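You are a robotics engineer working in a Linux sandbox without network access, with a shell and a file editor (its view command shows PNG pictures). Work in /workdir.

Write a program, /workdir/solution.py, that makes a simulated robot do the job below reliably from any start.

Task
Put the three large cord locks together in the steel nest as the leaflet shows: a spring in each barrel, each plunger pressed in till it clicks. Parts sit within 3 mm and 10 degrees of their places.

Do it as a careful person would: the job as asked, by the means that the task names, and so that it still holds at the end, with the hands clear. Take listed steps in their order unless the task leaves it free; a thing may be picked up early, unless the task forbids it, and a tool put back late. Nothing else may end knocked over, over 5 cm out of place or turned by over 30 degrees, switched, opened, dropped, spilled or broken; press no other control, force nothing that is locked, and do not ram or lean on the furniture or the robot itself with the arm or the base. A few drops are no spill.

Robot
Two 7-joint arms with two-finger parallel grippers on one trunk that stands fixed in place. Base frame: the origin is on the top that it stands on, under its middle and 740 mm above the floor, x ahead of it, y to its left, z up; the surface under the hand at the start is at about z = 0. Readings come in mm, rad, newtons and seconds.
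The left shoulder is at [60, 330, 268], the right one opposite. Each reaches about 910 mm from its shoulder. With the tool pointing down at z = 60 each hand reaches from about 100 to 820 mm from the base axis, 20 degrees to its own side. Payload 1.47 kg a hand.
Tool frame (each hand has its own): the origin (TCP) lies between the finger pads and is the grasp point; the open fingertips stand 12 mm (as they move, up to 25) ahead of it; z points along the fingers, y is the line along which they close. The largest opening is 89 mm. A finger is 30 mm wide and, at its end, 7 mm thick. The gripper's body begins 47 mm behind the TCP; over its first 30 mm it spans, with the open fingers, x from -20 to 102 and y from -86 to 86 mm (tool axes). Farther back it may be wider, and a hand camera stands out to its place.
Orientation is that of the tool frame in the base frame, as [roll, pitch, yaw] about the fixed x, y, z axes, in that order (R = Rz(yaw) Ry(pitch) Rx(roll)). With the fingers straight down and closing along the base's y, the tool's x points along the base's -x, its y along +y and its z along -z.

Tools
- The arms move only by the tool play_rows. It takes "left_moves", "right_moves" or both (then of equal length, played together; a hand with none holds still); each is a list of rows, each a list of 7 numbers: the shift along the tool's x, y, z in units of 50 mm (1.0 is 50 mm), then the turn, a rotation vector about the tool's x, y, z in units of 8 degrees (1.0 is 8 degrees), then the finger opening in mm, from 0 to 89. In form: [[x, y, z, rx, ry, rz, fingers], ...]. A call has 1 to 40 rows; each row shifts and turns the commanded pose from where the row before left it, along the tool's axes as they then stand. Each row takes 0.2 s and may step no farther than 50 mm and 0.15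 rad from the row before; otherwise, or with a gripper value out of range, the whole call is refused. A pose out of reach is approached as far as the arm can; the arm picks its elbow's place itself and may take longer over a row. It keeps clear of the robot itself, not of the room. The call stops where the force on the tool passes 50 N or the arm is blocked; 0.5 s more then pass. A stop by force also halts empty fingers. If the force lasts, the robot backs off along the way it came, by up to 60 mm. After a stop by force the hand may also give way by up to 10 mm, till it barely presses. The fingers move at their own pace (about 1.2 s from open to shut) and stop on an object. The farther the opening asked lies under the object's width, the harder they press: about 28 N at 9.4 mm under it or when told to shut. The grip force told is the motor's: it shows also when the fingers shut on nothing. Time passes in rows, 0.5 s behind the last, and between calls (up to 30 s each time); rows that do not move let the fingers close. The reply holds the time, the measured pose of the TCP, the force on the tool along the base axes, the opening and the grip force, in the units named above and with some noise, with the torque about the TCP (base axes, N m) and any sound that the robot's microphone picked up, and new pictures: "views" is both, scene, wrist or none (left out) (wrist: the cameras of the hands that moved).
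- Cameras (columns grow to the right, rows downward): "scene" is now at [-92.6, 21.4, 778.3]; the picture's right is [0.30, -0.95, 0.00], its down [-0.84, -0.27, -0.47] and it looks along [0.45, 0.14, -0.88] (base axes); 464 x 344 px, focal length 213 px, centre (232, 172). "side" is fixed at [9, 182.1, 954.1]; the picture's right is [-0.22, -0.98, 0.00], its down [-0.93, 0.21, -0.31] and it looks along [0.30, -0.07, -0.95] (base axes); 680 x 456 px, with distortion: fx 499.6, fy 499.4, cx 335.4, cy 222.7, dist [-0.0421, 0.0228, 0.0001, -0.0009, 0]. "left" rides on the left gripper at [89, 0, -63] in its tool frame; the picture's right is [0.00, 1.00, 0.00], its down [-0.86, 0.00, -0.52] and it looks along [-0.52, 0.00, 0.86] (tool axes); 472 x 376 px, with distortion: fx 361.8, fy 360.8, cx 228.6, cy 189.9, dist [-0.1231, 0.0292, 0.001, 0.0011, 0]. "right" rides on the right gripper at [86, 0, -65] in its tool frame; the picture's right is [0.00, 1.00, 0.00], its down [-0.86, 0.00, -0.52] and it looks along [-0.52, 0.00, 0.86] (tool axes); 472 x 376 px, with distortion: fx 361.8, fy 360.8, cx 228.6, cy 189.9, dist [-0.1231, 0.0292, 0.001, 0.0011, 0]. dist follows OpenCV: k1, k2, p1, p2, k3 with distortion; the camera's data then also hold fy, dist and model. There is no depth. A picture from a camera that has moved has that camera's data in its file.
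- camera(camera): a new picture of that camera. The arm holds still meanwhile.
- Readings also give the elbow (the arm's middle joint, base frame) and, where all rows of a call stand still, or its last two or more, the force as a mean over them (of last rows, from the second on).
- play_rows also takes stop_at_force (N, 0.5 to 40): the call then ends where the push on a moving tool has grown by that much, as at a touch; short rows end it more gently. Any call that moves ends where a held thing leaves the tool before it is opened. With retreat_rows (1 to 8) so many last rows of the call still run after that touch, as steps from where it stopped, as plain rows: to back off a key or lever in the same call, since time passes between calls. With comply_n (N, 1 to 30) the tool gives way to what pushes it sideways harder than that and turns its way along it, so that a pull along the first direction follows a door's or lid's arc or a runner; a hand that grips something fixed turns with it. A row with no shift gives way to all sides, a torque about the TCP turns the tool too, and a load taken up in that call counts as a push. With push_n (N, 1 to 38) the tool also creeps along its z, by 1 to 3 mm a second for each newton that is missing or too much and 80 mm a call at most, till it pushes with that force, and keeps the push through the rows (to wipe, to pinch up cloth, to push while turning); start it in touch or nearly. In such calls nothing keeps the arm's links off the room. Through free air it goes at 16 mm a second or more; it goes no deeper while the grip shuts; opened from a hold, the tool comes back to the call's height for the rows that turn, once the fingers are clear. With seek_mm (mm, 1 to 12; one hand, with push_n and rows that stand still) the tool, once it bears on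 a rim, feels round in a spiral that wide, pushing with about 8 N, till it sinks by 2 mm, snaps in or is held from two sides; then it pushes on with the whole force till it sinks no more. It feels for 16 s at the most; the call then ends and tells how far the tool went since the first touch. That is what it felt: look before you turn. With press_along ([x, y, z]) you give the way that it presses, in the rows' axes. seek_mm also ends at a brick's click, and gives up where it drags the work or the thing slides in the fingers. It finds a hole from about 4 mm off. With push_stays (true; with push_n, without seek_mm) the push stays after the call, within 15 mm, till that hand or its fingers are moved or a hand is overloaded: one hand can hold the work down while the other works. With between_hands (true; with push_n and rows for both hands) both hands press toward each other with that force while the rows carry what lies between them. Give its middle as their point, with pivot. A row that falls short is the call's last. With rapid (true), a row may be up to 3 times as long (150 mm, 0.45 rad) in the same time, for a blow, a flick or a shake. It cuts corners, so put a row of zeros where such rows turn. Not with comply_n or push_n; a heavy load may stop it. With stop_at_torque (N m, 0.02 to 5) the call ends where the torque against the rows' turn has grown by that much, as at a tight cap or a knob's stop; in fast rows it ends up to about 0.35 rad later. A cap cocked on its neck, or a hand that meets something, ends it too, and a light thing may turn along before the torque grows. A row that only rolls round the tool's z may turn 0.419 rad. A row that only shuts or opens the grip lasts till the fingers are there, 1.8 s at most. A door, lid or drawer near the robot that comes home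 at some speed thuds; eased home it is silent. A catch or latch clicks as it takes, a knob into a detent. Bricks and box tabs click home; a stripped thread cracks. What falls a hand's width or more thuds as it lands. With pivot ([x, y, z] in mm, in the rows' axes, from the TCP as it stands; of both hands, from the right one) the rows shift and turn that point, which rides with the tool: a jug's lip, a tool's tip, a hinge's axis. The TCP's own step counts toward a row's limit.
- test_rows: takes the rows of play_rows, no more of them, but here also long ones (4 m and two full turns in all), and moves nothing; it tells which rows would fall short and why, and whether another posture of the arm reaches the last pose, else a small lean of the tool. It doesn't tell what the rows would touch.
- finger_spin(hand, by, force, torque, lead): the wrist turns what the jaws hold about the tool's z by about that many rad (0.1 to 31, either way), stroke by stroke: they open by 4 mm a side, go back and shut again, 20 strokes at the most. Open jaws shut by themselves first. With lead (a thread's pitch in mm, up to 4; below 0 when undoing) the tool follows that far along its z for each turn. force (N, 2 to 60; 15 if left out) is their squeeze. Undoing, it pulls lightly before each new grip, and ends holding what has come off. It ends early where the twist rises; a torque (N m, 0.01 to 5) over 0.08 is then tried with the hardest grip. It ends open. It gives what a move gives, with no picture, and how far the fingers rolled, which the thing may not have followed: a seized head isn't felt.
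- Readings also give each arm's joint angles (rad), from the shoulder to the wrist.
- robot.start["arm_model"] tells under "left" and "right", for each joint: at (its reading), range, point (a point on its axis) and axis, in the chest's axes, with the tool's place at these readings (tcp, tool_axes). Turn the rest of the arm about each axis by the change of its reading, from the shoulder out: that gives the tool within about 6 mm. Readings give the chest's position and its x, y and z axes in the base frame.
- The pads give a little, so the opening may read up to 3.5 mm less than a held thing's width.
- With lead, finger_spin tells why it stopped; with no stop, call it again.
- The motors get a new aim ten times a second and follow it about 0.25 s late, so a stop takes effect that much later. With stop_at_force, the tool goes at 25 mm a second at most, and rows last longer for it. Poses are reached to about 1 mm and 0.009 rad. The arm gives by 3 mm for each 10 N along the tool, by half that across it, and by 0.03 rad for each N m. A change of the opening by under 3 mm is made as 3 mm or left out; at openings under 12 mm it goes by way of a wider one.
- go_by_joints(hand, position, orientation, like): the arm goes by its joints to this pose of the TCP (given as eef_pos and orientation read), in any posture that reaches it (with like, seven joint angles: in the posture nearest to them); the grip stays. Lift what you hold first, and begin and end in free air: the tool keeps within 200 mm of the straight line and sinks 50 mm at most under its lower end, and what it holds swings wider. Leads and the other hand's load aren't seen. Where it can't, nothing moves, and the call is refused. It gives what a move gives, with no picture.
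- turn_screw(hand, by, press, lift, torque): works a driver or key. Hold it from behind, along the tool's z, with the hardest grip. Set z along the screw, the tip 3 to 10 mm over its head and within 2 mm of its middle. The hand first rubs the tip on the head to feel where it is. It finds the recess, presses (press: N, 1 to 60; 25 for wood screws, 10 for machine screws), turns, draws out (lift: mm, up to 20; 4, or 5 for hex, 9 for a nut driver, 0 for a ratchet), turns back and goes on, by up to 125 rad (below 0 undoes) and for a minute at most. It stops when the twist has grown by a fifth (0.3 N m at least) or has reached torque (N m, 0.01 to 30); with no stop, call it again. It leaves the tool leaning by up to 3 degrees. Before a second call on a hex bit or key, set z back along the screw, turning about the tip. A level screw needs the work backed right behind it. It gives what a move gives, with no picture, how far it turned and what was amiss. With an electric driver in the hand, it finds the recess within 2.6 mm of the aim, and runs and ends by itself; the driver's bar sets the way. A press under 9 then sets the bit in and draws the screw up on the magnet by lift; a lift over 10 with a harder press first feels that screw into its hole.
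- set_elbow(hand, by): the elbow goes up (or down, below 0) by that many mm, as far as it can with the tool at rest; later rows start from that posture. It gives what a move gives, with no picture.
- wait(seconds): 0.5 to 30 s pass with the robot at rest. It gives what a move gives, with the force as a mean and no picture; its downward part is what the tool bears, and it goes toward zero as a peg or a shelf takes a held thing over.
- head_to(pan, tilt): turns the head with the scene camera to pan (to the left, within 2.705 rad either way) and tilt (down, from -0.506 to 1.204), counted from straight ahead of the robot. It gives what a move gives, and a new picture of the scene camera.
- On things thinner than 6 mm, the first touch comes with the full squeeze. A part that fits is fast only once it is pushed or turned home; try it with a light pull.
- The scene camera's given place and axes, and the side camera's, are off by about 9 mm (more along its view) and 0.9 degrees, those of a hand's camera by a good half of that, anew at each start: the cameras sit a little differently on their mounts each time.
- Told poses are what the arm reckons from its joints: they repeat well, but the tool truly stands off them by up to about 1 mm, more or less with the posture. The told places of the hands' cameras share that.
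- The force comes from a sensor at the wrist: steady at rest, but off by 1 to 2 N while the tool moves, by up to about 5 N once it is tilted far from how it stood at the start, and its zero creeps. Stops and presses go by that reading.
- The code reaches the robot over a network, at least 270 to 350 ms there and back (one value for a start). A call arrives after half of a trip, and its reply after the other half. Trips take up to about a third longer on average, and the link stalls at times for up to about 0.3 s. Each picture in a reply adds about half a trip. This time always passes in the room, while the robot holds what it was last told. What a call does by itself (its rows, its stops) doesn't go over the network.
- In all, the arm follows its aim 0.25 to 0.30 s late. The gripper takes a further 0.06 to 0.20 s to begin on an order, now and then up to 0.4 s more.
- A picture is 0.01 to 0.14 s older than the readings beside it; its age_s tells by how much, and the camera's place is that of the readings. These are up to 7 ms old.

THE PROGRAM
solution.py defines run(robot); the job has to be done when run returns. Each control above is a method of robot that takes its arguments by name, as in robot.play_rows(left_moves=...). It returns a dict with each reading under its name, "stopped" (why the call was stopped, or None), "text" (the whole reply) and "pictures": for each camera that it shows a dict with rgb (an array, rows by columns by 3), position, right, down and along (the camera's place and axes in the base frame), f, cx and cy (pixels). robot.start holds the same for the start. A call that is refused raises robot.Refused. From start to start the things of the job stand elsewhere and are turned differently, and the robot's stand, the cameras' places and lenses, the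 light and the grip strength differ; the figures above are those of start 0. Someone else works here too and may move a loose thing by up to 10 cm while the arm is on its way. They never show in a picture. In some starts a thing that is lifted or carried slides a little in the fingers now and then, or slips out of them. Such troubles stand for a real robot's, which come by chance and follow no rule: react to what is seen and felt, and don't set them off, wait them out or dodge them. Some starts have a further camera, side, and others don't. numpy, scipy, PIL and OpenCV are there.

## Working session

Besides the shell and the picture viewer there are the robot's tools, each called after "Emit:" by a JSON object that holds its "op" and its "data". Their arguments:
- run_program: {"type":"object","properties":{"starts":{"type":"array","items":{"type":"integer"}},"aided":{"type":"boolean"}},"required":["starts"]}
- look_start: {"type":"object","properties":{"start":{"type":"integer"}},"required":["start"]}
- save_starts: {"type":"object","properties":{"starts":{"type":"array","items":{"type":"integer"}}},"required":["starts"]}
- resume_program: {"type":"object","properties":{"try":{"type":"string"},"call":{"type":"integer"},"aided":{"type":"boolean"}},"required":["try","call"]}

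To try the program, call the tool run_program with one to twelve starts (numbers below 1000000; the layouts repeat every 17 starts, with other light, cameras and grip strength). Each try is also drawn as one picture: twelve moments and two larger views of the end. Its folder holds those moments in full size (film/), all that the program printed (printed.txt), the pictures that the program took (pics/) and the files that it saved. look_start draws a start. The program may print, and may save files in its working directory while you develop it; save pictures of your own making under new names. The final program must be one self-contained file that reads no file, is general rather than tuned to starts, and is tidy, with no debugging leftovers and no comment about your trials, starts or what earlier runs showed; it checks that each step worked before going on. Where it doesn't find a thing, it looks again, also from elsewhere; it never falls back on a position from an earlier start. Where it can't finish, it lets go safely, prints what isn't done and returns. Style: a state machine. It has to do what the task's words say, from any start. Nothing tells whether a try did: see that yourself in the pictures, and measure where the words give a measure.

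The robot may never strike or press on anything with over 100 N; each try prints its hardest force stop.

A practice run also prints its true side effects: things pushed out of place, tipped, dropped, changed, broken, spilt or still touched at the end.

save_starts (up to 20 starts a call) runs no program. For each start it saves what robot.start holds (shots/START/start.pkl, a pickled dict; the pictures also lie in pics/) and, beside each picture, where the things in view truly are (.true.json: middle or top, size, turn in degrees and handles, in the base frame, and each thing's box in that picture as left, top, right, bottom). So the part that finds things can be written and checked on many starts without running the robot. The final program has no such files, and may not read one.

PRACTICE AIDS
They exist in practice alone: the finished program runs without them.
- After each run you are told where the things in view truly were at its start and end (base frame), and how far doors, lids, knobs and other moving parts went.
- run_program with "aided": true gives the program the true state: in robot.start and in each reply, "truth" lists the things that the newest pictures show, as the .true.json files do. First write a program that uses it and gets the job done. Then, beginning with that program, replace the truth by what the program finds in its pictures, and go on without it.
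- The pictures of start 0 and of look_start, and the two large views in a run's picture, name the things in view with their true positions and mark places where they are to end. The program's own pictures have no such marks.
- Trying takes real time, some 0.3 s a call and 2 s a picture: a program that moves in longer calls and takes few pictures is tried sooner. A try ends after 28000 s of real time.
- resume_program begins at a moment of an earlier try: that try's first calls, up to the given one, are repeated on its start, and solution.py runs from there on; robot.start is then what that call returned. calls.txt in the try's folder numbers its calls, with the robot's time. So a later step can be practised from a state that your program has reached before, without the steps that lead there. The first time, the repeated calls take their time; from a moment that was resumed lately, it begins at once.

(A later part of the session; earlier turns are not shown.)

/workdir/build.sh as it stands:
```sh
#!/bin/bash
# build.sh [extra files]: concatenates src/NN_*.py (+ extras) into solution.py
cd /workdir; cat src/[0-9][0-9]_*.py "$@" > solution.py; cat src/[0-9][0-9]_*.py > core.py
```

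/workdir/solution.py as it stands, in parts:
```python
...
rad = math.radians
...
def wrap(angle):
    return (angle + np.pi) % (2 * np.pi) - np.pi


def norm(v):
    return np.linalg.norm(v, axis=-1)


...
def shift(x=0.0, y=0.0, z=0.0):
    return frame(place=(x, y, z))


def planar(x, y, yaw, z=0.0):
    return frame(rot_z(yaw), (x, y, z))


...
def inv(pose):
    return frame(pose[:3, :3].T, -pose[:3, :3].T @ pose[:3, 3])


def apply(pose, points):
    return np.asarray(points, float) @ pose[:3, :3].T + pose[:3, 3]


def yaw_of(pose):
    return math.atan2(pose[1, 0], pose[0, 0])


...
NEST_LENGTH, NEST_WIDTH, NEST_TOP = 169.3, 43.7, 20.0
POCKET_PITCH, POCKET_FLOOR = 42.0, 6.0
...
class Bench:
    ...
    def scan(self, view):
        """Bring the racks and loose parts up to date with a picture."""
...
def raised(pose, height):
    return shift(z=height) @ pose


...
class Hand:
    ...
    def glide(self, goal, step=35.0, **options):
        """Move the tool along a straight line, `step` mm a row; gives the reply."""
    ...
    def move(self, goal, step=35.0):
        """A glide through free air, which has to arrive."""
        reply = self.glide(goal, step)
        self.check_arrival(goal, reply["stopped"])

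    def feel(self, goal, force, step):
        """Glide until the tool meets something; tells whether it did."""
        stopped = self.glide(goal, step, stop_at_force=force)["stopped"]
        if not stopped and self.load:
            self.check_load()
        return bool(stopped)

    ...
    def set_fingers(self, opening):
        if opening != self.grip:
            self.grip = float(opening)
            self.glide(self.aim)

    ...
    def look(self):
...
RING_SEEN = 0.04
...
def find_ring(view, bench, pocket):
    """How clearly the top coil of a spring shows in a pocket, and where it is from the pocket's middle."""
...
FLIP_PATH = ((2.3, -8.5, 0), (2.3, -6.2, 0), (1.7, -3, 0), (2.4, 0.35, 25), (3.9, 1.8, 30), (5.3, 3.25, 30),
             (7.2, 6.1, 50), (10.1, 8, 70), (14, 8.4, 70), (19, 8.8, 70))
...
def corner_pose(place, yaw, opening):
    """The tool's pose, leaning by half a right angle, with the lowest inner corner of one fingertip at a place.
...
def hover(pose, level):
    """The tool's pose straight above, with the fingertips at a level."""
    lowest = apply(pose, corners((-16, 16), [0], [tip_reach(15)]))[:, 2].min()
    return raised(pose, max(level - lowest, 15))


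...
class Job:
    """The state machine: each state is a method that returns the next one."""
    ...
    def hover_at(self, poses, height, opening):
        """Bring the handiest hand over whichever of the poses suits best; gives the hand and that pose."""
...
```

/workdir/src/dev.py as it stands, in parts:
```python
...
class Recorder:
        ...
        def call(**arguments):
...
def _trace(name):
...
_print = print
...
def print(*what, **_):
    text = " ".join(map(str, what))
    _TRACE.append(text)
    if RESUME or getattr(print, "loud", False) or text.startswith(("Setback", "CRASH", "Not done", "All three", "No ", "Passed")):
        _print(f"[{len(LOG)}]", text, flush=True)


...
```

```bash
cd /workdir && cat src/60_hand.py src/65_measure.py
```

```text
# ---------------------------------------------------------------- moving a hand

LINK_MARGIN, PALM_MARGIN, TRAVEL_MARGIN = 14.0, 4.0, 10.0
TRAVEL_FLOOR = Box(np.eye(4), centred(4000), centred(4000), (-500, 38), 0)
BALL = 1.1 * unit(np.array([p for p in itertools.product((-1, 0, 1), repeat=3) if any(p)], float))


def tool_spheres(opening, load=None):
    """Spheres round the gripper, and round the part that it holds, in the tool frame."""
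    spheres = [PALM_SPHERES + [0, 0, 0, PALM_MARGIN], finger_spheres(round(opening, 1))]
    if load:
        along = np.outer([0.2, 0.5, 0.8], UP) * load.shape.height
        spheres.append(np.c_[apply(load.in_tool, along), np.full(3, load.shape.length / 2 + 1)])
    return np.vstack(spheres)


def raised(pose, height):
    return shift(z=height) @ pose


@dataclass
class Load:
    shape: Shape
    in_tool: np.ndarray
    width: float


class Hand:
    """One arm with its gripper and camera. `readings` is shared by both hands and always holds the newest."""

    def __init__(self, robot, side, readings):
        self.robot, self.side, self.readings = robot, side, readings
        self.arm = Arm(robot.start, side)
        self.aim, self.grip, self.load = self.pose, FULL_OPENING, None
        self.mount = inv(self.pose) @ View(robot.start["pictures"][side]).told
        self.correction, self.calibrated = np.eye(4), False
        self.other = self.rest_posture = None
        self.idle_force = np.zeros(3)
        self.foot = Box(shift(*self.arm.shoulder[:2]), centred(110), centred(110), (0, 230), 15)

    @property
    def pose(self):
        turn = Rotation.from_euler("xyz", self.readings[self.side + "_orientation"]).as_matrix()
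        return frame(turn, self.readings[self.side + "_eef_pos"])

    @property
    def q(self):
        return np.array(self.readings[self.side + "_joint angles"])

    @property
    def opening(self):
        return float(np.clip(self.readings[self.side + "_gripper_width"], 0, FULL_OPENING))

    @property
    def force(self):
        return np.array(self.readings[self.side + "_force"])

    @property
    def spheres(self):
        return tool_spheres(self.opening, self.load)

    def body(self, q):
        """Spheres round the whole arm in a posture, in the base frame."""
        fingers = [(0, y * (self.opening / 2 + 12), z, 30) for y in (-1, 1) for z in (0, -45)]
        return np.column_stack(self.arm.spheres(q, np.vstack([PALM_SPHERES, fingers])))

    # ---- commands

    def call(self, control, **arguments):
        try:
            reply = getattr(self.robot, control)(**arguments)
        except self.robot.Refused as refusal:
            raise Setback(f"{control} was refused: {refusal}") from refusal
        self.readings.update(reply)
        return reply

    def glide(self, goal, step=35.0, **options):
        """Move the tool along a straight line, `step` mm a row; gives the reply."""
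        start = self.aim
        distance, angle = gap_between(start, goal)
        count = max(1, math.ceil(max(distance / step, angle / 0.12)))
        poses = [between(start, goal, k / count) for k in range(count + 1)]
        moves = [inv(a) @ b for a, b in zip(poses, poses[1:])]
        rows = [np.r_[move[:3, 3] / 50, to_rotvec(move[:3, :3]) / rad(8), self.grip].tolist() for move in moves]
        for first in range(0, count, 40):
            reply = self.call("play_rows", **{self.side + "_moves": rows[first:first + 40]}, **options)
            self.aim = poses[min(first + 40, count)]
            if reply["stopped"]:
                share = (self.pose - start)[:3, 3] @ (goal - start)[:3, 3] / max(distance, 1e-3) ** 2
                self.aim = between(start, goal, np.clip(share, 0, 1))
                if gap_between(self.pose, self.aim)[0] > 3:
                    self.aim = self.pose
                break
        return reply

    def move(self, goal, step=35.0):
        """A glide through free air, which has to arrive."""
        reply = self.glide(goal, step)
        self.check_arrival(goal, reply["stopped"])

    def feel(self, goal, force, step):
        """Glide until the tool meets something; tells whether it did."""
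        stopped = self.glide(goal, step, stop_at_force=force)["stopped"]
        if not stopped and self.load:
            self.check_load()
        return bool(stopped)

    def lean(self, depth, spot):
        """Bear down by so much more, steering against the arm's sideways give; gives the reply."""
        aside = 0.5 * (spot - self.pose[:2, 3]) + 0.12 * (self.force - self.idle_force)[:2]
        return self.glide(shift(*np.clip(aside, -1, 1), -depth) @ self.aim)

    def check_arrival(self, goal, stopped):
        distance, angle = gap_between(self.pose, goal)
        if stopped or distance > 4 or angle > 0.05:
            self.aim = self.pose
            self.check_load()
            raise Setback(f"the {self.side} hand did not arrive: {stopped or 'it fell short'}")

    def check_load(self):
        if self.load and self.opening < self.load.width - 4.5:
            raise Setback(f"the {self.load.shape.name} has slipped out")

    def set_fingers(self, opening):
        if opening != self.grip:
            self.grip = float(opening)
            self.glide(self.aim)

    def swing(self, q):
        goal = self.arm.pose(q)
        reply = self.call("go_by_joints", hand=self.side, position=goal[:3, 3].tolist(), like=q.tolist(),
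                          orientation=Rotation.from_matrix(goal[:3, :3]).as_euler("xyz").tolist())
        self.aim = goal
        self.check_arrival(goal, reply["stopped"])

    def look(self):
        view = View(self.call("camera", camera=self.side)["pictures"][self.side], self)
        arms = np.vstack([self.other.body(self.other.q), self.body(self.q)[:13]])
        view.robot_solids = [s[:3] + s[3] * BALL for s in arms] + [box.corners for box in TRUNK]
        view.robot_solids += [apply(shift(*hand.arm.shoulder[:2]), solid) for hand in (self, self.other) for solid in ARM_FOOT]
        if self.load:
            view.load_solids = self.load.shape.at(view.tool @ self.load.in_tool)
        return view

    # ---- planning

    def obstacles(self, boxes, other_posture=None):
        other = self.other.body(self.other.q if other_posture is None else other_posture)
        return Obstacles([*boxes, self.other.foot], other + [0, 0, 0, 15])

    def link_room(self, q, obstacles):
        """The room that postures leave round the arm's links, and between the gripper and its own arm."""
        centres, radii = self.arm.spheres(q, np.vstack([PALM_SPHERES, (0, 0, -10, 45)]))
        links = len(LINK_SPHERES)
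        room = obstacles.room(centres[..., 2:links, :], radii[2:links] + LINK_MARGIN)
        to_self = norm(centres[..., links:, None, :] - centres[..., None, :15, :]) - radii[links:, None] - radii[:15]
        to_foot = Obstacles([self.foot]).room(centres[..., 13:, :], radii[13:])
        return np.minimum(np.minimum(room, to_foot), to_self.min((-1, -2)) - 8)

    def posture_for(self, poses, obstacles):
        """The best posture at the first pose from which the arm can glide through the others, and its cost."""
        q, swivel = self.arm.postures(poses[0])
        cost = self.arm.awkwardness(q, swivel) + 0.15 * np.abs(q - self.q).max(1, initial=0)
        order = np.argsort(cost)[:120]
        q, cost = q[order], cost[order]
        room = self.link_room(q, obstacles) if len(q) else cost
        cost = np.where(room > 0, cost + 0.02 * np.maximum(25 - room, 0), np.inf)
        for _ in range(3):
            if not np.isfinite(cost).any():
                break
            best = cost.argmin()
            if self.can_glide(q[best], poses[1:], obstacles):
                return q[best], cost[best]
            cost[np.abs(q - q[best]).max(1) < 0.25] = np.inf
        return None, np.inf

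    def can_glide(self, q, poses, obstacles):
        for pose in poses:
            path = self.arm.follow(q, pose)
            if path is None or abs(path[-1, 6]) > 2.85 or self.link_room(path, obstacles).min() < 0:
                return False
            q = path[-1]
        return True

    def can_swing(self, a, b, obstacles, for_tool):
        """Whether the straight line between two postures is free; ends that lie near things may be left and met."""
        span = np.abs(b - a).max()
        share = np.linspace(0, 1, 3 + int(span / 0.04))
        path = a + share[:, None] * (b - a)
        centres, radii = self.arm.spheres(path, self.spheres)
        links = len(LINK_SPHERES)
        for room, margin in ((for_tool.room(centres[:, links:], radii[links:]), TRAVEL_MARGIN),
                             (self.link_room(path, obstacles), 0)):
            ease = np.minimum(room[0] + 25 * span * share, room[-1] + 25 * span * (1 - share))
            if (room < np.minimum(margin, ease - 2)).any():
                return False
        return True

    def swing_in_parts(self, goal):
        """Swing along the straight line in joints, in pieces so short that the tool's way bends little."""
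        start = self.q
        places = self.arm.links(start + np.linspace(0, 1, 11)[:, None] * (goal - start))[1][:, 6]
        bend = norm(places - np.linspace(places[0], places[-1], 11)).max()
        sag = min(places[0, 2], places[-1, 2]) - places[:, 2].min()
        if bend > 110 or sag > 25:
            self.swing_in_parts((start + goal) / 2)
            self.swing_in_parts(goal)
        else:
            self.swing(goal)

    def travel(self, goal, boxes):
        """Go to a posture, by way of others where the direct way is not free."""
        start = self.q
        if np.abs(goal - start).max() < 0.02:
            return
        obstacles, for_tool = self.obstacles(boxes), self.obstacles([*boxes, TRAVEL_FLOOR])
        chance, middle = np.random.default_rng(0), (start + goal) / 2
        back = np.eye(7)[1] * -self.arm.sign[1]
        routes = [[], *([middle + lift * back] for lift in (0.12, 0.25, 0.45)),
                  *([start + lift * back, goal + lift * back] for lift in (0.15, 0.3, 0.5, 0.7))]
        for spread in np.linspace(0.1, 0.8, 150):
            stray = chance.normal(0, spread, 7) * [1, 0.5, 0.6, 0.7, 0.6, 0.7, 0.5] + 0.5 * spread * back
            routes += [[middle + stray], [start + stray, goal + stray]]
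        for route in routes:
            if route:
                centres, radii = self.arm.spheres(np.array(route), self.spheres)
                room = np.minimum(for_tool.room(centres[:, len(LINK_SPHERES):], radii[len(LINK_SPHERES):]) - TRAVEL_MARGIN,
                                  self.link_room(np.array(route), obstacles))
                if room.min() < 0 or self.arm.room_to_limits(np.array(route)).min() < 0.15:
                    continue
            stops = [start, *route, goal]
            if all(self.can_swing(a, b, obstacles, for_tool) for a, b in zip(stops, stops[1:])):
                for stop in stops[1:]:
                    self.swing_in_parts(stop)
                return
        raise Setback(f"no free way for the {self.side} arm")

    def viewing_pose(self, point, distance, yaw, tilt):
        """The tool's pose with the camera aimed at a point, `tilt` away from straight down."""
        axis = self.mount[:3, 2]
        turn = tool_turn(yaw, math.atan2(-axis[0], axis[2]) - tilt)
        return frame(turn, point - turn @ (self.mount[:3, 3] + distance * axis))


def tool_room(pose, spheres, obstacles):
    return obstacles.room(apply(pose, spheres[:, :3]), spheres[:, 3])


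# ---------------------------------------------------------------- close measurements

def calibrate(hand, views, nest):
    """Find how the camera truly sits, from the outlines of the fingers and of the nest; gives the nest's pose."""
    sights = []
    for k, view in enumerate(views):
        own = 10 + 4 * k

        def fingers(x, view=view, own=own):
            return [apply(inv(hand.mount @ twist(x)), solid) for solid in finger_solids(view.opening + x[own])]

        def roots(x, view=view):
            return [apply(inv(hand.mount @ twist(x)), corners((-25, 25), (-90, 90), (-50, tip_reach(view.opening) - 34)))]

        def top(x, view=view, own=own):
            pose = shift(*x[own + 1:own + 4]) @ nest @ planar(*x[6:10])
            return [apply(inv(view.told @ twist(x)) @ pose, NEST_RIM)]

        sights += [Sight(view, CUE_DARK, fingers, roots), Sight(view, CUE_STEEL, top, fingers)]
    spread = np.r_[(4,) * 3, (0.01,) * 3, 8, 8, 0.03, 1, (0.3, 0.4, 0.4, 0.4) * len(views)]
    x = fit(sights, np.zeros(len(spread)), spread, (24, 18, 12, 8, 5, 3, 2, 1.5))
    if min(sight.match for sight in sights) < 0.5:
        raise Setback(f"the {hand.side} camera could not be aligned")
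    hand.correction, hand.calibrated = twist(x), True
    return nest @ planar(*x[6:10])


def measure_nest(view, bench):
    """Refresh the nest's pose from a close picture: each posture of an arm sees it a little differently."""
    to_camera = inv(view.pose) @ bench.nest
    hidden = [apply(inv(view.pose), s) for s in bench.covers(view)]
    sight = Sight(view, CUE_STEEL, lambda x: [apply(to_camera @ planar(*x), NEST_RIM)], lambda x: hidden)
    x = fit([sight], np.zeros(4), (0.7, 0.7, 0.004, 0.4), (6, 4, 2, 1.5))
    if sight.hits > 50 and sight.match > 0.5:
        bench.nest = bench.nest @ planar(*x)


def measure_load(view, load, behind):
    """How the held part sits in the fingers, and the share of its outline that was found."""
    pinch = shift(z=tip_reach(load.width) - FINGER_ROUNDING)

    def attempt(slide):
        def in_tool(x):
            return pinch @ twist(x + slide) @ inv(pinch) @ load.in_tool

        sights = part_sights(view, load.shape, lambda x: view.tool @ in_tool(x), 6, view.finger_solids(), behind)
        x = fit(sights, np.zeros(6), (0.5, 0.1, 0.5, 0.01, 0.02, 0.08), (6, 4, 2, 1.5))
        return in_tool(x), sum(sight.hits for sight in sights) / max(sum(sight.marks for sight in sights), 20)

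    return attempt(np.zeros(6))


def measure_seat(view, bench, pocket, shape):
    """How far above its place a part in the nest shows, and the share of its outline that was found."""
    pose = bench.nest @ bench.stacks[pocket][shape]
    rim = (NEST_TOP if shape is BARREL else MOUTH) - POCKET_FLOOR
    sunk = apply(bench.pocket(pocket), prism((21, 16, 0), (21, 16, rim)))
    others = [solid for solid in bench.dark_solids() if norm((solid.mean(0) - pose[:3, 3])[:2]) > 5]
    sights = part_sights(view, shape, lambda x: pose @ twist(x), 6, view.finger_solids(), [sunk, *others])
    x = fit(sights, np.zeros(6), (0.3, 0.3, 3, 0.004, 0.004, 0.03), (8, 5, 3, 2, 1.5))
    return x[2], sum(sight.hits for sight in sights) / max(sum(sight.marks for sight in sights), 15)


RING_SEEN = 0.04


def coil_tint(view):
    """A spring's wire is a little bluer and greener than the nest's steel, in light and in shade."""
    red, green, blue = np.log(view.rgb + 12).transpose(2, 0, 1)
    return (green + blue) / 2 - red


def find_ring(view, bench, pocket):
    """How clearly the top coil of a spring shows in a pocket, and where it is from the pocket's middle."""
    top = bench.pocket(pocket, POCKET_FLOOR + SPRING.height - 0.8)
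    points = grid(top, 13, 0.25, 0)
    x, y, _ = np.moveaxis(apply(inv(top), points), 2, 0)
    radius, heading = np.hypot(x, y), np.arctan2(y, x)

    def ringness(image, most):
        plan, ridges = view.sample(image, points), []
        for middle in np.radians(np.arange(0, 360, 45)):
            sector = np.abs(wrap(heading - middle)) < rad(22.5)
            inside, coil, outside = (cv2.filter2D(plan, -1, band / band.sum())
                                     for band in (sector & (np.abs(radius - r) < 0.4) for r in (1.8, 3.4, 5.0)))
            ridges.append(coil - (inside + outside) / 2)
        return np.mean(np.clip(ridges, -most, most), 0) * (np.abs(x / 7.5) ** 2.5 + np.abs(y / 4.7) ** 2.5 < 1)

    tint, light = ringness(coil_tint(view), 0.1), ringness(np.log(view.rgb[..., 1] + 12), 1.0)
    best = np.unravel_index(np.where(tint > 0.7 * tint.max(), light, -1).argmax(), tint.shape)
    return tint.max(), np.array([x[best], y[best], 0])
```

```bash
cd /workdir && cat src/70_plan.py; cat src/dev.py src/h3.py
```

```text
# ---------------------------------------------------------------- planning a part's way

HOVER_OVER_TABLE, HOVER_OVER_NEST = 52.0, 72.0
FINGER_CORNER, FINGER_ROUNDING = 12.0, 3.85    # where the fingertip's corners are, and their radius
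OPEN_TO_LEAVE = 5.0

# Ways to vary a pinch: the tool's pitch in degrees, how far the part is from the fingertip's middle, and the cost.
LEVEL_PINCHES = ((0, 0, 0), (0, 4, 0.15), (0, 8, 0.4), (0, 9.5, 0.6), (0, 11, 0.9), (0, 12.5, 1.5))
CORNER_PINCHES = ((20, 12, 0.9), (32, 12, 1.3), (45, 12, 2.0))
LEANING_PINCHES = ((15, 6, 0.5), (32, 9, 1.2), (30, 14, 2.5))

# The way of a fingertip that slides a standing spring up a pocket's end wall and tips it over the chamfer onto the
# nest: its place from the middle of the pocket's mouth, and how many degrees downward it pushes there.
FLIP_PATH = ((2.3, -8.5, 0), (2.3, -6.2, 0), (1.7, -3, 0), (2.4, 0.35, 25), (3.9, 1.8, 30), (5.3, 3.25, 30),
             (7.2, 6.1, 50), (10.1, 8, 70), (14, 8.4, 70), (19, 8.8, 70))
FLIP_PRESS = 2.8    # how far the arm is made to give on that way


@dataclass
class Grasp:
    pose: np.ndarray
    width: float
    cost: float
    opening: float = 0.0
    entry: np.ndarray = None    # where the fingers come down, if need be a little beside the pose


@dataclass
class Target:
    """Where to let a part go: the poses to try, lowest first. On the table it is also known as a resting part."""
    poses: list
    cost: float = 0.0
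    resting: Part = None

    def suits(self, load):
        """Whether the fingers would point down far enough, and close along a level line."""
        _, closing, pointing = (self.poses[0] @ inv(load.in_tool))[2, :3]
        return abs(closing) < 0.1 and pointing < -math.cos(rad(68 if self.resting else 57))


@dataclass
class Plan:
    hand: Hand
    part: Part
    grasp: Grasp
    target: Target
    cost: float


def pinch_pose(point, yaw, pitch, across, width):
    """The tool's pose with `point` just behind the fingertips, `across` from their middle."""
    turn = tool_turn(yaw, pitch)
    return frame(turn, point - turn @ [across, 0, tip_reach(width) - FINGER_ROUNDING])


def corner_pose(place, yaw, opening):
    """The tool's pose, leaning by half a right angle, with the lowest inner corner of one fingertip at a place.

    The place's x points to the other finger.
    """
    turn = tool_turn(yaw, np.pi / 4)
    side = np.sign(turn[:, 1] @ place[:3, 0])
    return frame(turn, place[:3, 3] - turn @ [-15, -side * opening / 2, tip_reach(opening)])


def pinches(point, yaw, width, cost, styles):
    """Grasps at a point, with the camera on either side and the fingers shifted or leaning either way."""
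    for turn, (pitch, across, more) in itertools.product((0, np.pi), styles):
        for sign in (1, -1) if across else (1,):
            yield Grasp(pinch_pose(point, yaw + turn, sign * rad(pitch), -sign * across, width), width, cost + more)


def standing_grasps(part):
    shape, heading = part.shape, yaw_of(part.spot)
    point = apply(part.spot, UP * (shape.height - shape.bite + FINGER_ROUNDING))
    length, width, _ = np.ptp(shape.solids[0 if part.rest == "inverted" else -1], axis=0)
    ways = [(yaw, width, 0) for yaw in range(0, 180, 15)] if shape is SPRING else [(0, width, 0), (90, length, 2)]
    for yaw, size, cost in ways:
        yield from pinches(point, heading + rad(yaw), size, cost, LEVEL_PINCHES + CORNER_PINCHES + LEANING_PINCHES)


def lying_grasps(part):
    shape, heading = part.shape, yaw_of(part.spot)
    foot_width, width = (np.ptp(shape.solids[k], axis=0)[int(part.rest == "edge")] for k in (0, -1))

    def at(station):
        return np.r_[apply(part.pose, UP * station)[:2], part.spot[2, 3] + FINGER_ROUNDING + 0.8]

    # With a corner of the fingers at its top and the tool leaning far over, a part can be stood up in one go.
    for end in (0, 1) if shape is SPRING else (0,):
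        point = at(shape.station if end else shape.height - shape.station)
        for turn, pitch, cost in ((0, 55, 0), (0, 63, 0.3), (0, 47, 0.3), (0, 40, 0.8), (1, -30, 2)):
            across = -math.copysign(FINGER_CORNER, pitch)
            yield Grasp(pinch_pose(point, heading + (turn + end) * np.pi, rad(pitch), across, width), width, cost)
    styles = LEVEL_PINCHES + CORNER_PINCHES
    yield from pinches(at(shape.height * (0.86 if shape is PLUNGER else 0.5)), heading, width, 0, styles)
    yield from pinches(at(shape.height / 2), heading + np.pi / 2, shape.height, 1.2, styles)
    for grasp in pinches(at(5), heading, foot_width, 1.0, LEVEL_PINCHES):
        if apply(inv(part.pose), grasp.pose[:3, 3])[2] < 0:
            yield grasp


def roomy_grasps(part, boxes, racks):
    """The grasps that keep the open fingers off what stands round a part; tight ones cost more.

    Hard by a wall the fingers come down beside their place and slide in, which may ease a rack back a hair.
    """
    boxes = [box for box in boxes if box.corners[:, 2].max() > part.spot[2, 3] + 1]
    walls, firm = Obstacles(boxes), Obstacles([box.with_margin(-2) if box in racks else box for box in boxes])
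    for grasp in lying_grasps(part) if part.lying else standing_grasps(part):
        options, sideways = [], unit(np.cross(grasp.pose[:3, 1], UP))
        for play, aside, cost in ((9.0, 0, 0.0), (5.5, 0, 0.5), (9.0, 4, 1.8), (9.0, -4, 1.8)):
            spheres, entry = tool_spheres(grasp.width + play), shift(*aside * sideways) @ grasp.pose
            room = tool_room(entry, spheres, walls)
            if room >= 0 and (not aside or tool_room(grasp.pose, spheres, firm) >= 0):
                cost += grasp.cost + max(2.5 - room, 0)
                options.append(replace(grasp, cost=cost, opening=grasp.width + play, entry=entry))
                if room > 2:
                    break
        if options:
            yield min(options, key=lambda option: option.cost)


def nest_targets(bench, part, pocket, grasp):
    """Where a part so grasped may be let go in a pocket."""
    if part.shape is not SPRING:
        levels = np.arange(3) * 3 + (POCKET_FLOOR if part.shape is BARREL else MOUTH - 14)
        return [Target([bench.pocket(pocket, z) @ planar(0, 0, yaw) for z in levels]) for yaw in (0, np.pi)]
    # A spring is the same all round and from both ends; the fingers best close across the bore's narrow way.
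    in_tool = inv(grasp.pose) @ part.pose
    stand = np.eye(4) if in_tool[2, 2] < 0 else frame(rot_x(np.pi), UP * SPRING.height)
    closing = inv(in_tool @ inv(stand))[:2, 1]
    across = np.pi / 2 - math.atan2(closing[1], closing[0])
    return [Target([bench.pocket(pocket, MOUTH - depth) @ planar(0, 0, across + yaw) @ stand for depth in (6, 4.5, 3)],
                   2.0 * math.sin(yaw) ** 2) for yaw in np.radians(np.arange(0, 360, 30))]


def hover(pose, level):
    """The tool's pose straight above, with the fingertips at a level."""
    lowest = apply(pose, corners((-16, 16), [0], [tip_reach(15)]))[:, 2].min()
    return raised(pose, max(level - lowest, 15))


def carrying_hover(pose, load, level):
    lowest = apply(pose @ load.in_tool, np.vstack(load.shape.solids))[:, 2].min()
    return hover(raised(pose, max(level - lowest - 15, 0)), level)


def hover_over(part, grasp):
    return hover(grasp.entry, part.spot[2, 3] + HOVER_OVER_TABLE)


def no_bias(hand, grasp):
    return 0.0


class Planner:
    """Finds hands, grasps and places that are within reach and clear of everything."""

    def __init__(self, bench, hands):
        self.bench, self.hands = bench, hands
        self.chance, self.doubt = np.random.default_rng(1), 0.0

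    def whim(self):
        """A chance cost, which grows with the setbacks so that a failed choice is not made over and over."""
        return self.doubt * self.chance.random()

    @staticmethod
    def descent(hand, pose, above, opening, obstacles, load=None):
        """The posture to hover in, and its cost, if the tool can come straight down from there to a pose."""
        fingers = tool_spheres(opening)
        if pose[2, 2] > -0.25 or any(tool_room(raised(pose, lift), fingers, obstacles) < 0 for lift in (0, 7, 15, 28)):
            return None, np.inf
        if tool_room(above, tool_spheres(opening, load), obstacles) < 3:
            return None, np.inf
        return hand.posture_for([above, pose], obstacles)

    def landing(self, hand, load, target, obstacles):
        """The lowest of a target's poses that the hand can bring its load to, the posture above it and the cost."""
        fingers = np.vstack([finger_spheres(load.width), tool_spheres(load.width + OPEN_TO_LEAVE)])
        for rank, release in enumerate(target.poses):
            pose = release @ inv(load.in_tool)
            if target.resting:
                pose = raised(pose, max(0.5 - tool_room(pose, fingers, Obstacles([TABLE])), 0))
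            if tool_room(pose, fingers, obstacles) >= 0:
                above = carrying_hover(pose, load, HOVER_OVER_TABLE if target.resting else HOVER_OVER_NEST)
                q, cost = self.descent(hand, pose, above, load.width + OPEN_TO_LEAVE, obstacles, load)
                drop, tilt = (pose @ load.in_tool)[2, 3] - release[2, 3], math.acos(np.clip(-pose[2, 2], -1, 1))
                cost += 0.5 * drop if target.resting else 9 * max(tilt - rad(40), 0)
                return release, q, cost + target.cost + 0.4 * rank
        return None, None, np.inf

    def best(self, part, targets, hands, lifted, bias=no_bias):
        """The cheapest plan that takes a part to one of `targets(grasp)`, or None."""
        boxes, best = self.bench.boxes(without=lifted), None
        worlds = {hand: hand.obstacles(boxes, hand.other.rest_posture) for hand in hands}
        options = [(grasp.cost + bias(hand, grasp) + self.whim(), hand, grasp)
                   for grasp in roomy_grasps(part, boxes, self.bench.racks) for hand in hands]
        for base, hand, grasp in sorted(options, key=lambda option: option[0]):
            if best and base + 0.6 > best.cost:
                break
            load, obstacles = Load(part.shape, inv(grasp.pose) @ part.pose, grasp.width), worlds[hand]
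            suitable = [target for target in targets(grasp) if target.suits(load)]
            if not suitable:
                continue
            base += self.descent(hand, grasp.entry, hover_over(part, grasp), grasp.opening, obstacles)[1]
            for target in sorted(suitable, key=lambda target: target.cost):
                if base + target.cost + 0.3 < (best.cost if best else np.inf):
                    cost = base + self.landing(hand, load, target, obstacles)[2]
                    if cost < (best.cost if best else np.inf):
                        best = Plan(hand, part, grasp, target, cost)
        return best

    def direct(self, part, pocket, hands, lifted, bias=no_bias):
        return self.best(part, lambda grasp: nest_targets(self.bench, part, pocket, grasp), hands, lifted, bias)

    def free_spots(self, lifted):
        """Places on the table with room all round, the handiest first."""
        obstacles = Obstacles([box for box in self.bench.boxes(without=lifted) if box is not TABLE])
        spots = grid(self.bench.nest, 300, 30, 10).reshape(-1, 3)
        spots = spots[self.bench.on_table(spots, 120)]
        gaps = obstacles.room(spots[:, None], np.zeros(1))
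        cost = norm(spots - self.bench.nest[:3, 3]) - 2.5 * np.minimum(gaps, 70) + 2 * np.maximum(260 - norm(spots), 0)
        chosen = []
        for spot in spots[np.argsort(cost)][gaps[np.argsort(cost)] > 35]:
            if all(norm(spot - other) > 70 for other in chosen):
                chosen.append(spot)
        return chosen[:6]

    def table_targets(self, shape, spot):
        rests = {BARREL: ["upright", "flat", "edge"], SPRING: ["upright", "flat"], PLUNGER: ["flat", "edge"]}[shape]
        for rest, yaw in itertools.product(rests, np.radians(np.arange(0, 360, 45))):
            resting = Part(shape, rest, planar(*spot[:2], yaw_of(self.bench.nest) + yaw))
            yield Target([resting.pose], 0.0, resting)

    def staged(self, part, pocket, bias):
        """A plan that sets a part down on the table so that it can go from there into the nest, or None."""
        if not self.best(part, lambda grasp: [Target([raised(part.pose, 60)], 0, part)], self.hands, part):
            return None
        for spot in self.free_spots(part):
            targets = []
            for target in self.table_targets(part.shape, spot):
                onward = self.direct(target.resting, pocket, self.hands, part)
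                if onward:
                    targets.append(replace(target, cost=onward.cost))
            plan = self.best(part, lambda grasp: targets, self.hands, part, bias)
            if plan:
                return plan
        return None

    def put_aside(self, hand):
        """A target on the table for what a hand holds, or None."""
        obstacles = hand.obstacles(self.bench.boxes(), hand.other.rest_posture)
        for spot in self.free_spots(None):
            options = [(self.landing(hand, hand.load, target, obstacles)[2], target)
                       for target in self.table_targets(hand.load.shape, spot) if target.suits(hand.load)]
            cost, target = min(options, key=lambda option: option[0], default=(np.inf, None))
            if np.isfinite(cost):
                return target
        return None

    def plan(self, parts, pocket, bias):
        """A plan for one of the parts: straight into the nest if that is handy, or else by way of the table."""
        best = None
        for part in parts:
            plan = self.direct(part, pocket, self.hands, part, bias)
            best = plan if plan and not (best and best.cost < plan.cost) else best
            if best and best.cost < 2.5 + self.doubt:
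                break
        if best and best.cost < 4.5 + self.doubt:
            return best
        for part in parts:
            staged = self.staged(part, pocket, bias)
            if staged and not (best and best.cost < staged.cost + 2):
                return staged
        return best




# ================= development only
import pickle, time, os, traceback, io
_run = run
LOG, SNAPS = [], {}
RESUME = None    # (run folder, call)
HOOK = None      # an experiment to run in place of the resumed state


class Recorder:
    def __init__(self, robot):
        self._robot, self.start, self.Refused = robot, robot.start, robot.Refused

    def __getattr__(self, name):
        def call(**arguments):
            try:
                reply = getattr(self._robot, name)(**arguments)
            except self.Refused as refusal:
                LOG.append((name, arguments, str(refusal)))
                raise
            LOG.append((name, arguments, reply))
            if reply.get("stopped") and "changed by as much" not in reply["stopped"]:
                print(f"   [call {len(LOG)} stopped: {reply['stopped']}]")
            if reply.get("heard"):
                print(f"   [call {len(LOG)} heard: {reply['heard']}]")
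            return reply
        return call


class _Saver(pickle.Pickler):
    def persistent_id(self, obj):
        if isinstance(obj, Recorder):
            return "@robot"
        if isinstance(obj, Shape):
            return obj.name.upper()
        if isinstance(obj, type) and globals().get(obj.__name__) is obj and obj.__module__ == Job.__module__:
            return obj.__name__
        if isinstance(obj, np.ndarray) and obj.ndim == 3 and obj.shape[0] > 100:
            return "@none"


def _load(data, robot):
    loader = pickle.Unpickler(io.BytesIO(data))
    loader.persistent_load = lambda key: {"@robot": robot, "@none": None}[key] if key[0] == "@" else globals()[key]
    return loader.load()


def _trace(name):
    inner = getattr(Job, name)

    def state(self):
        plan = self.plan
        buffer = io.BytesIO()
        _Saver(buffer).dump(self)
        SNAPS.setdefault(len(LOG), (name, buffer.getvalue()))
        what = (f" {plan.hand.side} {plan.part} cost {plan.cost:.1f}/{plan.grasp.cost:.1f} tilt {np.degrees(np.arccos(-plan.grasp.pose[2, 2])):.0f}"
                f"{' STAGED' * bool(plan.target.resting)} pocket {self.pocket}") if name == "approach" else ""
        if name != "choose":
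            print(f"== {name} call {len(LOG)} t={self.hands[0].readings['time_s']:.0f}{what}", flush=True)
        following = inner(self)
        if name == "survey":
            print("   loose:", "; ".join(map(str, self.bench.loose)), "puzzles", np.round(self.bench.puzzles).tolist())
        return following
    state.__name__ = name
    setattr(Job, name, state)


for _name in ("locate survey choose approach take carry set_down insert check_seat press search recover finish inspect "
              "clear_pocket give_up").split():
    if hasattr(Job, _name):
        _trace(_name)


_print = print
_TRACE = []


def print(*what, **_):
    text = " ".join(map(str, what))
    _TRACE.append(text)
    if RESUME or getattr(print, "loud", False) or text.startswith(("Setback", "CRASH", "Not done", "All three", "No ", "Passed")):
        _print(f"[{len(LOG)}]", text, flush=True)


def run(robot):
    print.loud = getattr(robot, "replay", False) is True
    np.set_printoptions(precision=2, suppress=True, linewidth=160)
    recorder, start = Recorder(robot), robot.start
    try:
        if RESUME:
            folder = "/workdir/runs/" + RESUME[0]
            start, old = pickle.load(open(folder + "/log.pkl", "rb"))
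            LOG.extend(old[:RESUME[1]])
            name, data = pickle.load(open(folder + "/snaps.pkl", "rb"))[RESUME[1]]
            job = _load(data, recorder)
            if HOOK:
                name = HOOK(job)
            if name:
                job.locate = getattr(job, name)
                job.run()
        else:
            _run(recorder)
    except Exception:
        print("CRASH", traceback.format_exc())
    finally:
        if getattr(robot, "replay", False) is not True:
            pickle.dump((start, LOG), open("log.pkl", "wb"))
            open("trace.txt", "w").write("\n".join(_TRACE) + "\n")
            pickle.dump(SNAPS, open("snaps.pkl", "wb"))

RESUME = ("016_start1", 20)
Job.choose = lambda self: None


def HOOK(job):
    job.bench.crowded = {1}
    return "clear_pocket"
```

```bash
cd /workdir && cat runs/029_start1/trace.txt | cut -c1-140; cat src/h5.py
```

```text
== clear_pocket call 20 t=38
ring 0.10000001 [1. 3. 0.]
wall [ 2.56  2.67 -5.57] [-0.7  0.1  0.8]
rolled [ 3.38 -2.43 -5.97] [-2.6   0.59  0.2 ]
== clear_pocket call 33 t=62
ring 0.09218114 [ 6.5 -1.   0. ]
wall [ 3.24 -0.4  -8.1 ] [0.1 1.  0.6]
flip [ 3.74 -0.4  -8.2 ] [-5.7  -0.03  2.5 ]
flip [ 3.64 -0.4  -7.8 ] [-4.1   0.48 -0.6 ]
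flip [ 3.84 -1.1  -5.2 ] [-4.6   0.68 -0.6 ]
flip [ 4.24 -0.6  -1.8 ] [-4.21  1.08  0.4 ]
flip [5.94 0.41 0.4 ] [-4.91  1.08  2.6 ]
flip [7.73 0.92 2.2 ] [-3.81  1.78  2.8 ]
flip [9.34 0.73 4.2 ] [-2.51  2.09  2.1 ]
flip [12.44 -0.46  6.1 ] [-1.21  1.29  3.2 ]
flip [16.24 -0.84  6.4 ] [-0.3  1.   2.7]
flip [21.34 -1.12  5.  ] [ 0.  -0.1  0.2]
== clear_pocket call 53 t=94
ring 0.10000001 [1.5 0.5 0. ]
wall [ 2.97 -0.01 -8.16] [-0.8  1.   1. ]
rolled [ 3.37 -0.01 -8.06] [-3.4  -1.02  2.3 ]
== clear_pocket call 66 t=116
ring 0.09196905 [6.5  0.25 0.  ]
wall [ 3.26  0.09 -7.9 ] [-0.2  0.2  0.7]
flip [ 3.76 -0.   -7.9 ] [-7.09 -1.43  3.9 ]
flip [ 3.76 -0.   -7.8 ] [-5.99 -1.13  0.5 ]
flip [ 3.56  1.3  -3.8 ] [-4.1   0.48 -0.1 ]
flip [ 4.65  2.   -0.9 ] [-2.9   0.89  0.8 ]
flip [5.55 1.71 0.8 ] [-3.    0.89  1.8 ]
flip [8.16 1.52 2.8 ] [-2.21  1.39  3.4 ]
flip [9.16 1.12 4.2 ] [-1.81  1.59  2.1 ]
flip [11.66  0.83  5.4 ] [-1.01  1.2   2.5 ]
flip [16.06 -0.04  5.7 ] [ 0.2 -0.1  0.3]
flip [20.77 -0.52  5.6 ] [0.2 0.  0.2]
== clear_pocket call 86 t=148
ring 0.080219395 [-5.   -2.25  0.  ]
wall [ 0.02  1.95 -5.78] [-0.1 -1.3  2.7]
rolled [ 1.13 -0.65 -6.28] [-3.21  1.28  3.1 ]
== clear_pocket call 98 t=167
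ring 0.08458109 [-5.   -1.25  0.  ]
wall [ 0.5   1.29 -7.06] [ 0.  -1.3  1.2]
rolled [ 0.8   1.09 -7.56] [-3.31  2.69  2.6 ]
== clear_pocket call 110 t=186
ring 0.09666705 [-4.5   1.75  0.  ]
wall [ 2.31 -1.24 -6.38] [-0.6 -0.9  0.8]
rolled [ 2.7   1.26 -7.08] [-2.7  -0.41  0.  ]
== clear_pocket call 122 t=206
ring 0.09571482 [-6.   -0.25  0.  ]
wall [ 2.76  0.28 -7.77] [ 0.  -1.3  0.5]
flip [ 3.26  0.58 -7.27] [-6.1  -0.83 -0.3 ]
flip [ 3.26  0.68 -5.87] [-6.2  -0.03 -0.4 ]
flip [ 3.76 -0.01 -1.77] [-4.   -0.02  1.5 ]
flip [ 4.46 -0.51  0.23] [-2.5  -0.31  1.7 ]
flip [ 5.76 -0.51  1.73] [-3.19 -1.11  2.1 ]
flip [ 7.16 -0.6   2.93] [-3.49 -1.32  2.3 ]
flip [ 9.56 -0.79  4.93] [-2.29 -1.31  2.6 ]
flip [11.06 -0.78  6.13] [-1.99 -1.11  3.2 ]
flip [15.56 -0.46  6.33] [-0.7 -0.9  3. ]
flip [20.66  0.46  5.23] [-0.1 -0.2  0.1]
== clear_pocket call 142 t=237
ring 0.097390965 [0.25 1.75 0.  ]
wall [ 2.78  1.87 -6.74] [0.  1.3 0.5]
rolled [ 3.38 -0.93 -6.84] [-3.1  0.8  0.1]
== clear_pocket call 156 t=263
ring 0.092884116 [ 6.25 -0.75  0.  ]
wall [ 3.19 -0.46 -8.11] [0.3 0.8 0.7]
flip [ 3.49 -0.46 -8.11] [-5.4   0.18  2.9 ]
flip [ 3.69 -0.56 -7.71] [-3.5   0.59 -0.5 ]
flip [ 3.79 -0.76 -4.11] [-4.4   0.18  0.  ]
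flip [ 4.78  0.04 -0.51] [-2.7   1.29  1.3 ]
flip [6.48 0.75 1.49] [-2.31  1.49  2.9 ]
flip [7.88 1.06 2.19] [-2.71  2.39  2.8 ]
flip [9.28 0.16 4.19] [-1.21  1.8   2.1 ]
flip [12.19 -1.23  4.69] [-0.1 -0.   0.7]
flip [15.89 -0.72  6.09] [0.1 0.1 0.5]
flip [20.49 -0.8   6.19] [-0.2  0.1  0.6]
== clear_pocket call 178 t=303
ring 0.09209855 [-1.25  2.25  0.  ]
wall [ 2.15 -1.73 -6.27] [-0.2 -1.   0.5]
rolled [ 2.63  1.87 -6.47] [-3.6   0.38  0.2 ]
== clear_pocket call 190 t=323
ring 0.08866443 [-6.25 -1.    0.  ]
wall [ 3.05  0.99 -7.85] [ 0.6 -1.2  0.9]
rolled [ 2.95 -0.01 -7.85] [-4.3  1.4  1.8]
== clear_pocket call 204 t=348
ring 0.089879714 [-6.25 -0.    0.  ]
wall [ 2.81  0.07 -8.06] [ 0.4 -1.   0.9]
flip [ 3.31  0.07 -8.06] [-7.  -0.6  1.8]
flip [ 3.81  0.37 -6.96] [-6.5 -0.9 -1.2]
flip [ 3.51  0.37 -3.36] [-5.9 -0.1  0.4]
flip [ 4.21  0.17 -0.26] [-4.7  0.   2.4]
flip [4.91 0.17 1.14] [-4.9 -0.1  2.4]
flip [5.61 0.37 1.74] [-6.2 -0.6  3.4]
flip [ 8.21 -0.03  4.64] [-4.5  0.8  5.1]
flip [10.91 -0.13  6.44] [-2.9  0.   6. ]
flip [15.41 -0.33  7.14] [-1.7 -0.3  4.2]
flip [20.21 -0.53  6.84] [-1.5 -0.4  4.3]
== clear_pocket call 224 t=380
ring 0.0079514645 [6.   3.25 0.  ]

RESUME = ("016_start14", 21)
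POCKET = 2


def truth_of(hand, origin):
    reply = hand.call("camera", camera=hand.side)
    things = reply["truth"] if isinstance(reply["truth"], list) else reply["truth"]["things"]
    t = min((t for t in things if "spring" in t["name"]), key=lambda t: norm(np.array(t["centre"]) - origin[:3, 3]), default=None)
    return t and (apply(inv(origin), t["centre"]).round(1).tolist(), t["tilt"], t["foot_top_z"])


def HOOK(job):
    bench = job.bench
    top = bench.pocket(POCKET, NEST_TOP)[:3, 3]
    hand, pose = job.hover_at([corner_pose(top, yaw_of(bench.nest) + rad(y)) for y in (90, -90)], 25, 48)
    yaw = yaw_of(pose) + np.pi
    view = hand.look()
    bench.scan(view)
    score, offset = find_ring(view, bench, POCKET)
    origin = bench.pocket(POCKET, NEST_TOP) @ planar(0, 0, 0 if offset[0] > 0 else np.pi)
    print("ring", score, offset, truth_of(hand, origin))
    turn = tool_turn(yaw, np.pi / 4)
    side = np.sign(turn[:, 1] @ origin[:3, 0])

    def at(u, z, w, v=0):
        return frame(turn, apply(origin, (u, v, z)) - turn @ [-15, -side * w / 2, tip_reach(w)])

    def tell(word):
        w = hand.opening
        print(word, apply(inv(origin) @ hand.pose, [-15, -side * w / 2, tip_reach(w)]), w, origin[:3, :3].T @ (hand.force - hand.idle_force), truth_of(hand, origin))

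    w = 48
    hand.move(at(-3.2, 4, w))
    hand.idle_force = hand.force
    hand.feel(at(-3.2, -4, w), 3, 1)
    tell("in")
    hand.feel(at(-0.5, -8.3, w), 3, 1)
    tell("deep")
    hand.feel(at(5, -8.3, w), 4, 0.8)
    tell("wall")
    du = apply(inv(origin) @ hand.pose, [-15, -side * w / 2, tip_reach(w)])[0] - 2.3
    path = [(2.3, -8.5, 0), (2.3, -6.2, 0), (1.7, -3, 0), (2.4, 0.35, 25), (3.9, 1.8, 30), (5.3, 3.25, 30), (7.2, 6.1, 50), (10.1, 8, 70), (14, 8, 70), (18.5, 8, 70)]
    for u, z, angle in path:
        hand.glide(at(du + u + 2.8 * math.cos(rad(angle)), z - 2.8 * math.sin(rad(angle)), w), 1)
        tell((u, z))
    for z in (7.5, 9, 14):
        hand.glide(at(18.5, z, w), 0.7)
        tell(z)
    hand.call("wait", seconds=2)
    tell("end")
```

```bash
cd /workdir
python3 - <<'E'
import pickle
start, log = pickle.load(open('/workdir/runs/027_start14/log.pkl','rb'))
for n,a,r in log[-3:]:
    print(n, [t for t in r.get('truth',[]) if 'spring' in t['name']] if isinstance(r.get('truth'),list) else r.get('truth'))
E
ls runs | tail -5; nproc; cat ed.py
```

```text
camera [{'name': 'large lock spring', 'centre': [288.0, -138.0, 7.0], 'size': [8.0, 8.0, 14.0], 'yaw': 162.0, 'tilt': 0, 'foot_top_z': [0.0, 14.0]}, {'name': 'large lock spring', 'centre': [416.0, -197.0, 24.0], 'size': [8.0, 8.0, 14.0], 'yaw': 45.0, 'tilt': 90, 'foot_top_z': [19.0, 29.0]}, {'name': 'large lock spring', 'centre': [467.0, -130.0, 7.0], 'size': [8.0, 8.0, 14.0], 'yaw': -158.0, 'tilt': 0, 'foot_top_z': [0.0, 14.0]}]
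wait [{'name': 'large lock spring', 'centre': [288.0, -138.0, 7.0], 'size': [8.0, 8.0, 14.0], 'yaw': 162.0, 'tilt': 0, 'foot_top_z': [0.0, 14.0]}, {'name': 'large lock spring', 'centre': [416.0, -197.0, 24.0], 'size': [8.0, 8.0, 14.0], 'yaw': 45.0, 'tilt': 90, 'foot_top_z': [19.0, 29.0]}, {'name': 'large lock spring', 'centre': [467.0, -130.0, 7.0], 'size': [8.0, 8.0, 14.0], 'yaw': -158.0, 'tilt': 0, 'foot_top_z': [0.0, 14.0]}]
camera [{'name': 'large lock spring', 'centre': [288.0, -138.0, 7.0], 'size': [8.0, 8.0, 14.0], 'yaw': 162.0, 'tilt': 0, 'foot_top_z': [0.0, 14.0]}, {'name': 'large lock spring', 'centre': [416.0, -197.0, 24.0], 'size': [8.0, 8.0, 14.0], 'yaw': 45.0, 'tilt': 90, 'foot_top_z': [19.0, 29.0]}, {'name': 'large lock spring', 'centre': [467.0, -130.0, 7.0], 'size': [8.0, 8.0, 14.0], 'yaw': -158.0, 'tilt': 0, 'foot_top_z': [0.0, 14.0]}]
025_start14
026_start14
027_start14
028_start1
029_start1
2
def sub(path, old, new, count=1):
    path = path if '/' in path or path.endswith('.py') else next(p for p in __import__('glob').glob('src/'+path+'*'))
    s=open(path).read()
    assert old in s, (path, old)
    open(path,'w').write(s.replace(old,new,count))
def cut(path, begin, end, new):
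    path = path if '/' in path or path.endswith('.py') else next(p for p in __import__('glob').glob('src/'+path+'*'))
    s=open(path).read()
    i=s.index(begin); j=s.index(end,i) if end else len(s)
    open(path,'w').write(s[:i]+new+s[j:])
```

```bash
cd /workdir && cat > src/h6.py <<'E'

print.loud = False
Job.choose = lambda self: self.clear_pocket if self.bench.crowded else None
PATIENCE = 12


def spring_truth(hand, mouth):
    things = hand.readings.get("truth") or []
    t = min((t for t in things if "spring" in t["name"]), key=lambda t: norm(np.array(t["centre"]) - mouth[:3, 3]), default=None)
    return t and (apply(inv(mouth), t["centre"]).round(1).tolist(), t["tilt"], round(np.degrees(wrap(rad(t["yaw"]) - yaw_of(mouth)))))


def clear_pocket(self):
    bench, pocket = self.bench, min(self.bench.crowded)
    variant = int(self.robot.start["pictures"]["scene"]["rgb"].astype(int).sum()) % 3
    press_mm, gain_place, gain_force = [(5.0, 0.0, 0.0), (5.0, 0.6, 0.0), (5.0, 0.6, 3.0)][variant]
    mouth = bench.pocket(pocket, NEST_TOP)
    yaws = yaw_of(bench.nest) + np.radians([90, -90])
    hand, pose = self.hover_at([corner_pose(mouth @ shift(-24), yaw, 48) for yaw in yaws], 22, 48)
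    view = hand.look()
    bench.scan(view)
    seen, offset = find_ring(view, bench, pocket)
    print("ring", variant, hand.side, round(seen, 3), offset, spring_truth(hand, bench.pocket(pocket, NEST_TOP)))
    if seen < RING_SEEN:
        bench.crowded.remove(pocket)
        _print("variant", variant, "rounds", self.troubles, spring_truth(hand, bench.pocket(pocket, NEST_TOP)))
        return self.choose
    way = 1 if offset[0] > 0 else -1
    along, across, _ = way * offset
    opening = POCKET_PITCH - 2.5 if 0 <= pocket + way < 3 else POCKET_PITCH + 6
    mouth, yaw = bench.pocket(pocket, NEST_TOP) @ planar(0, 0, np.pi * (way < 0)), yaw_of(pose) + np.pi

    def tip_at(u, v, z):
        return corner_pose(mouth @ shift(u, v, z), yaw, opening)

    def place():
        return apply(inv(mouth) @ hand.pose @ inv(tip_at(0, 0, 0)) @ mouth, np.zeros(3))

    def force():
        return mouth[:3, :3].T @ (hand.force - hand.idle_force)

    entry, depth = min(along - 5, -0.5), min(8.0, 8.8 - abs(across))
    hand.set_fingers(opening)
    hand.move(tip_at(entry, across, 4))
    hand.call("wait", seconds=0.5)
    hand.idle_force = hand.force
    print("above", place(), hand.force)
    hand.feel(tip_at(entry, across, -min(depth, 1.5 * entry + 8.7)), 3, 1)
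    hand.glide(tip_at(-0.5, across, -depth), 1)
    print("in", place(), force())
    hand.feel(tip_at(5, across, -depth), 4, 0.8)
    wall = place()[0]
    print("wall", place(), force(), spring_truth(hand, mouth))
    if along > 4.5 and abs(across) < 1.0:
        path = np.array(FLIP_PATH, float)
        path[0, 1] = -depth
        run = np.r_[0, np.cumsum(norm(np.diff(path[:, :2], axis=0)))]
        trim = across - place()[1]
        for at in np.linspace(0, run[-1], 18):
            u, z, slant = (np.interp(at, run, column) for column in path.T)
            press = press_mm * np.array([math.cos(rad(slant)), 0, -math.sin(rad(slant))])
            lean = np.clip(-gain_force * force()[1] / max(norm(force()), 5), -1.5, 1.5) * (z > -4)
            hand.glide(tip_at(*(press + [u + wall - FLIP_PATH[0][0], across + trim * (gain_place > 0) + lean, z])), 1)
            trim = np.clip(trim + gain_place * (across + lean - place()[1]), -2.5, 2.5)
            print("flip", np.array([u, z]), place(), force(), round(trim, 1), spring_truth(hand, mouth))
        hand.glide(raised(hand.aim, 6), 0.8)
    else:
        hand.glide(tip_at(wall + 1.5, across, -depth))
        hand.glide(tip_at(wall + 1.5, -across, -depth), 1)
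        print("rolled", place(), force(), spring_truth(hand, mouth))
        hand.glide(tip_at(wall - 1.5, -across, -depth), 1)
    hand.move(hover(hand.aim, NEST_TOP + 22), 5)
    self.troubles += 1
    return self.clear_pocket


Job.clear_pocket = clear_pocket
_trace("clear_pocket")
E
./build.sh src/dev.py src/h6.py && python3 -c "import ast;ast.parse(open('solution.py').read())"
```

```text
(no output)
```

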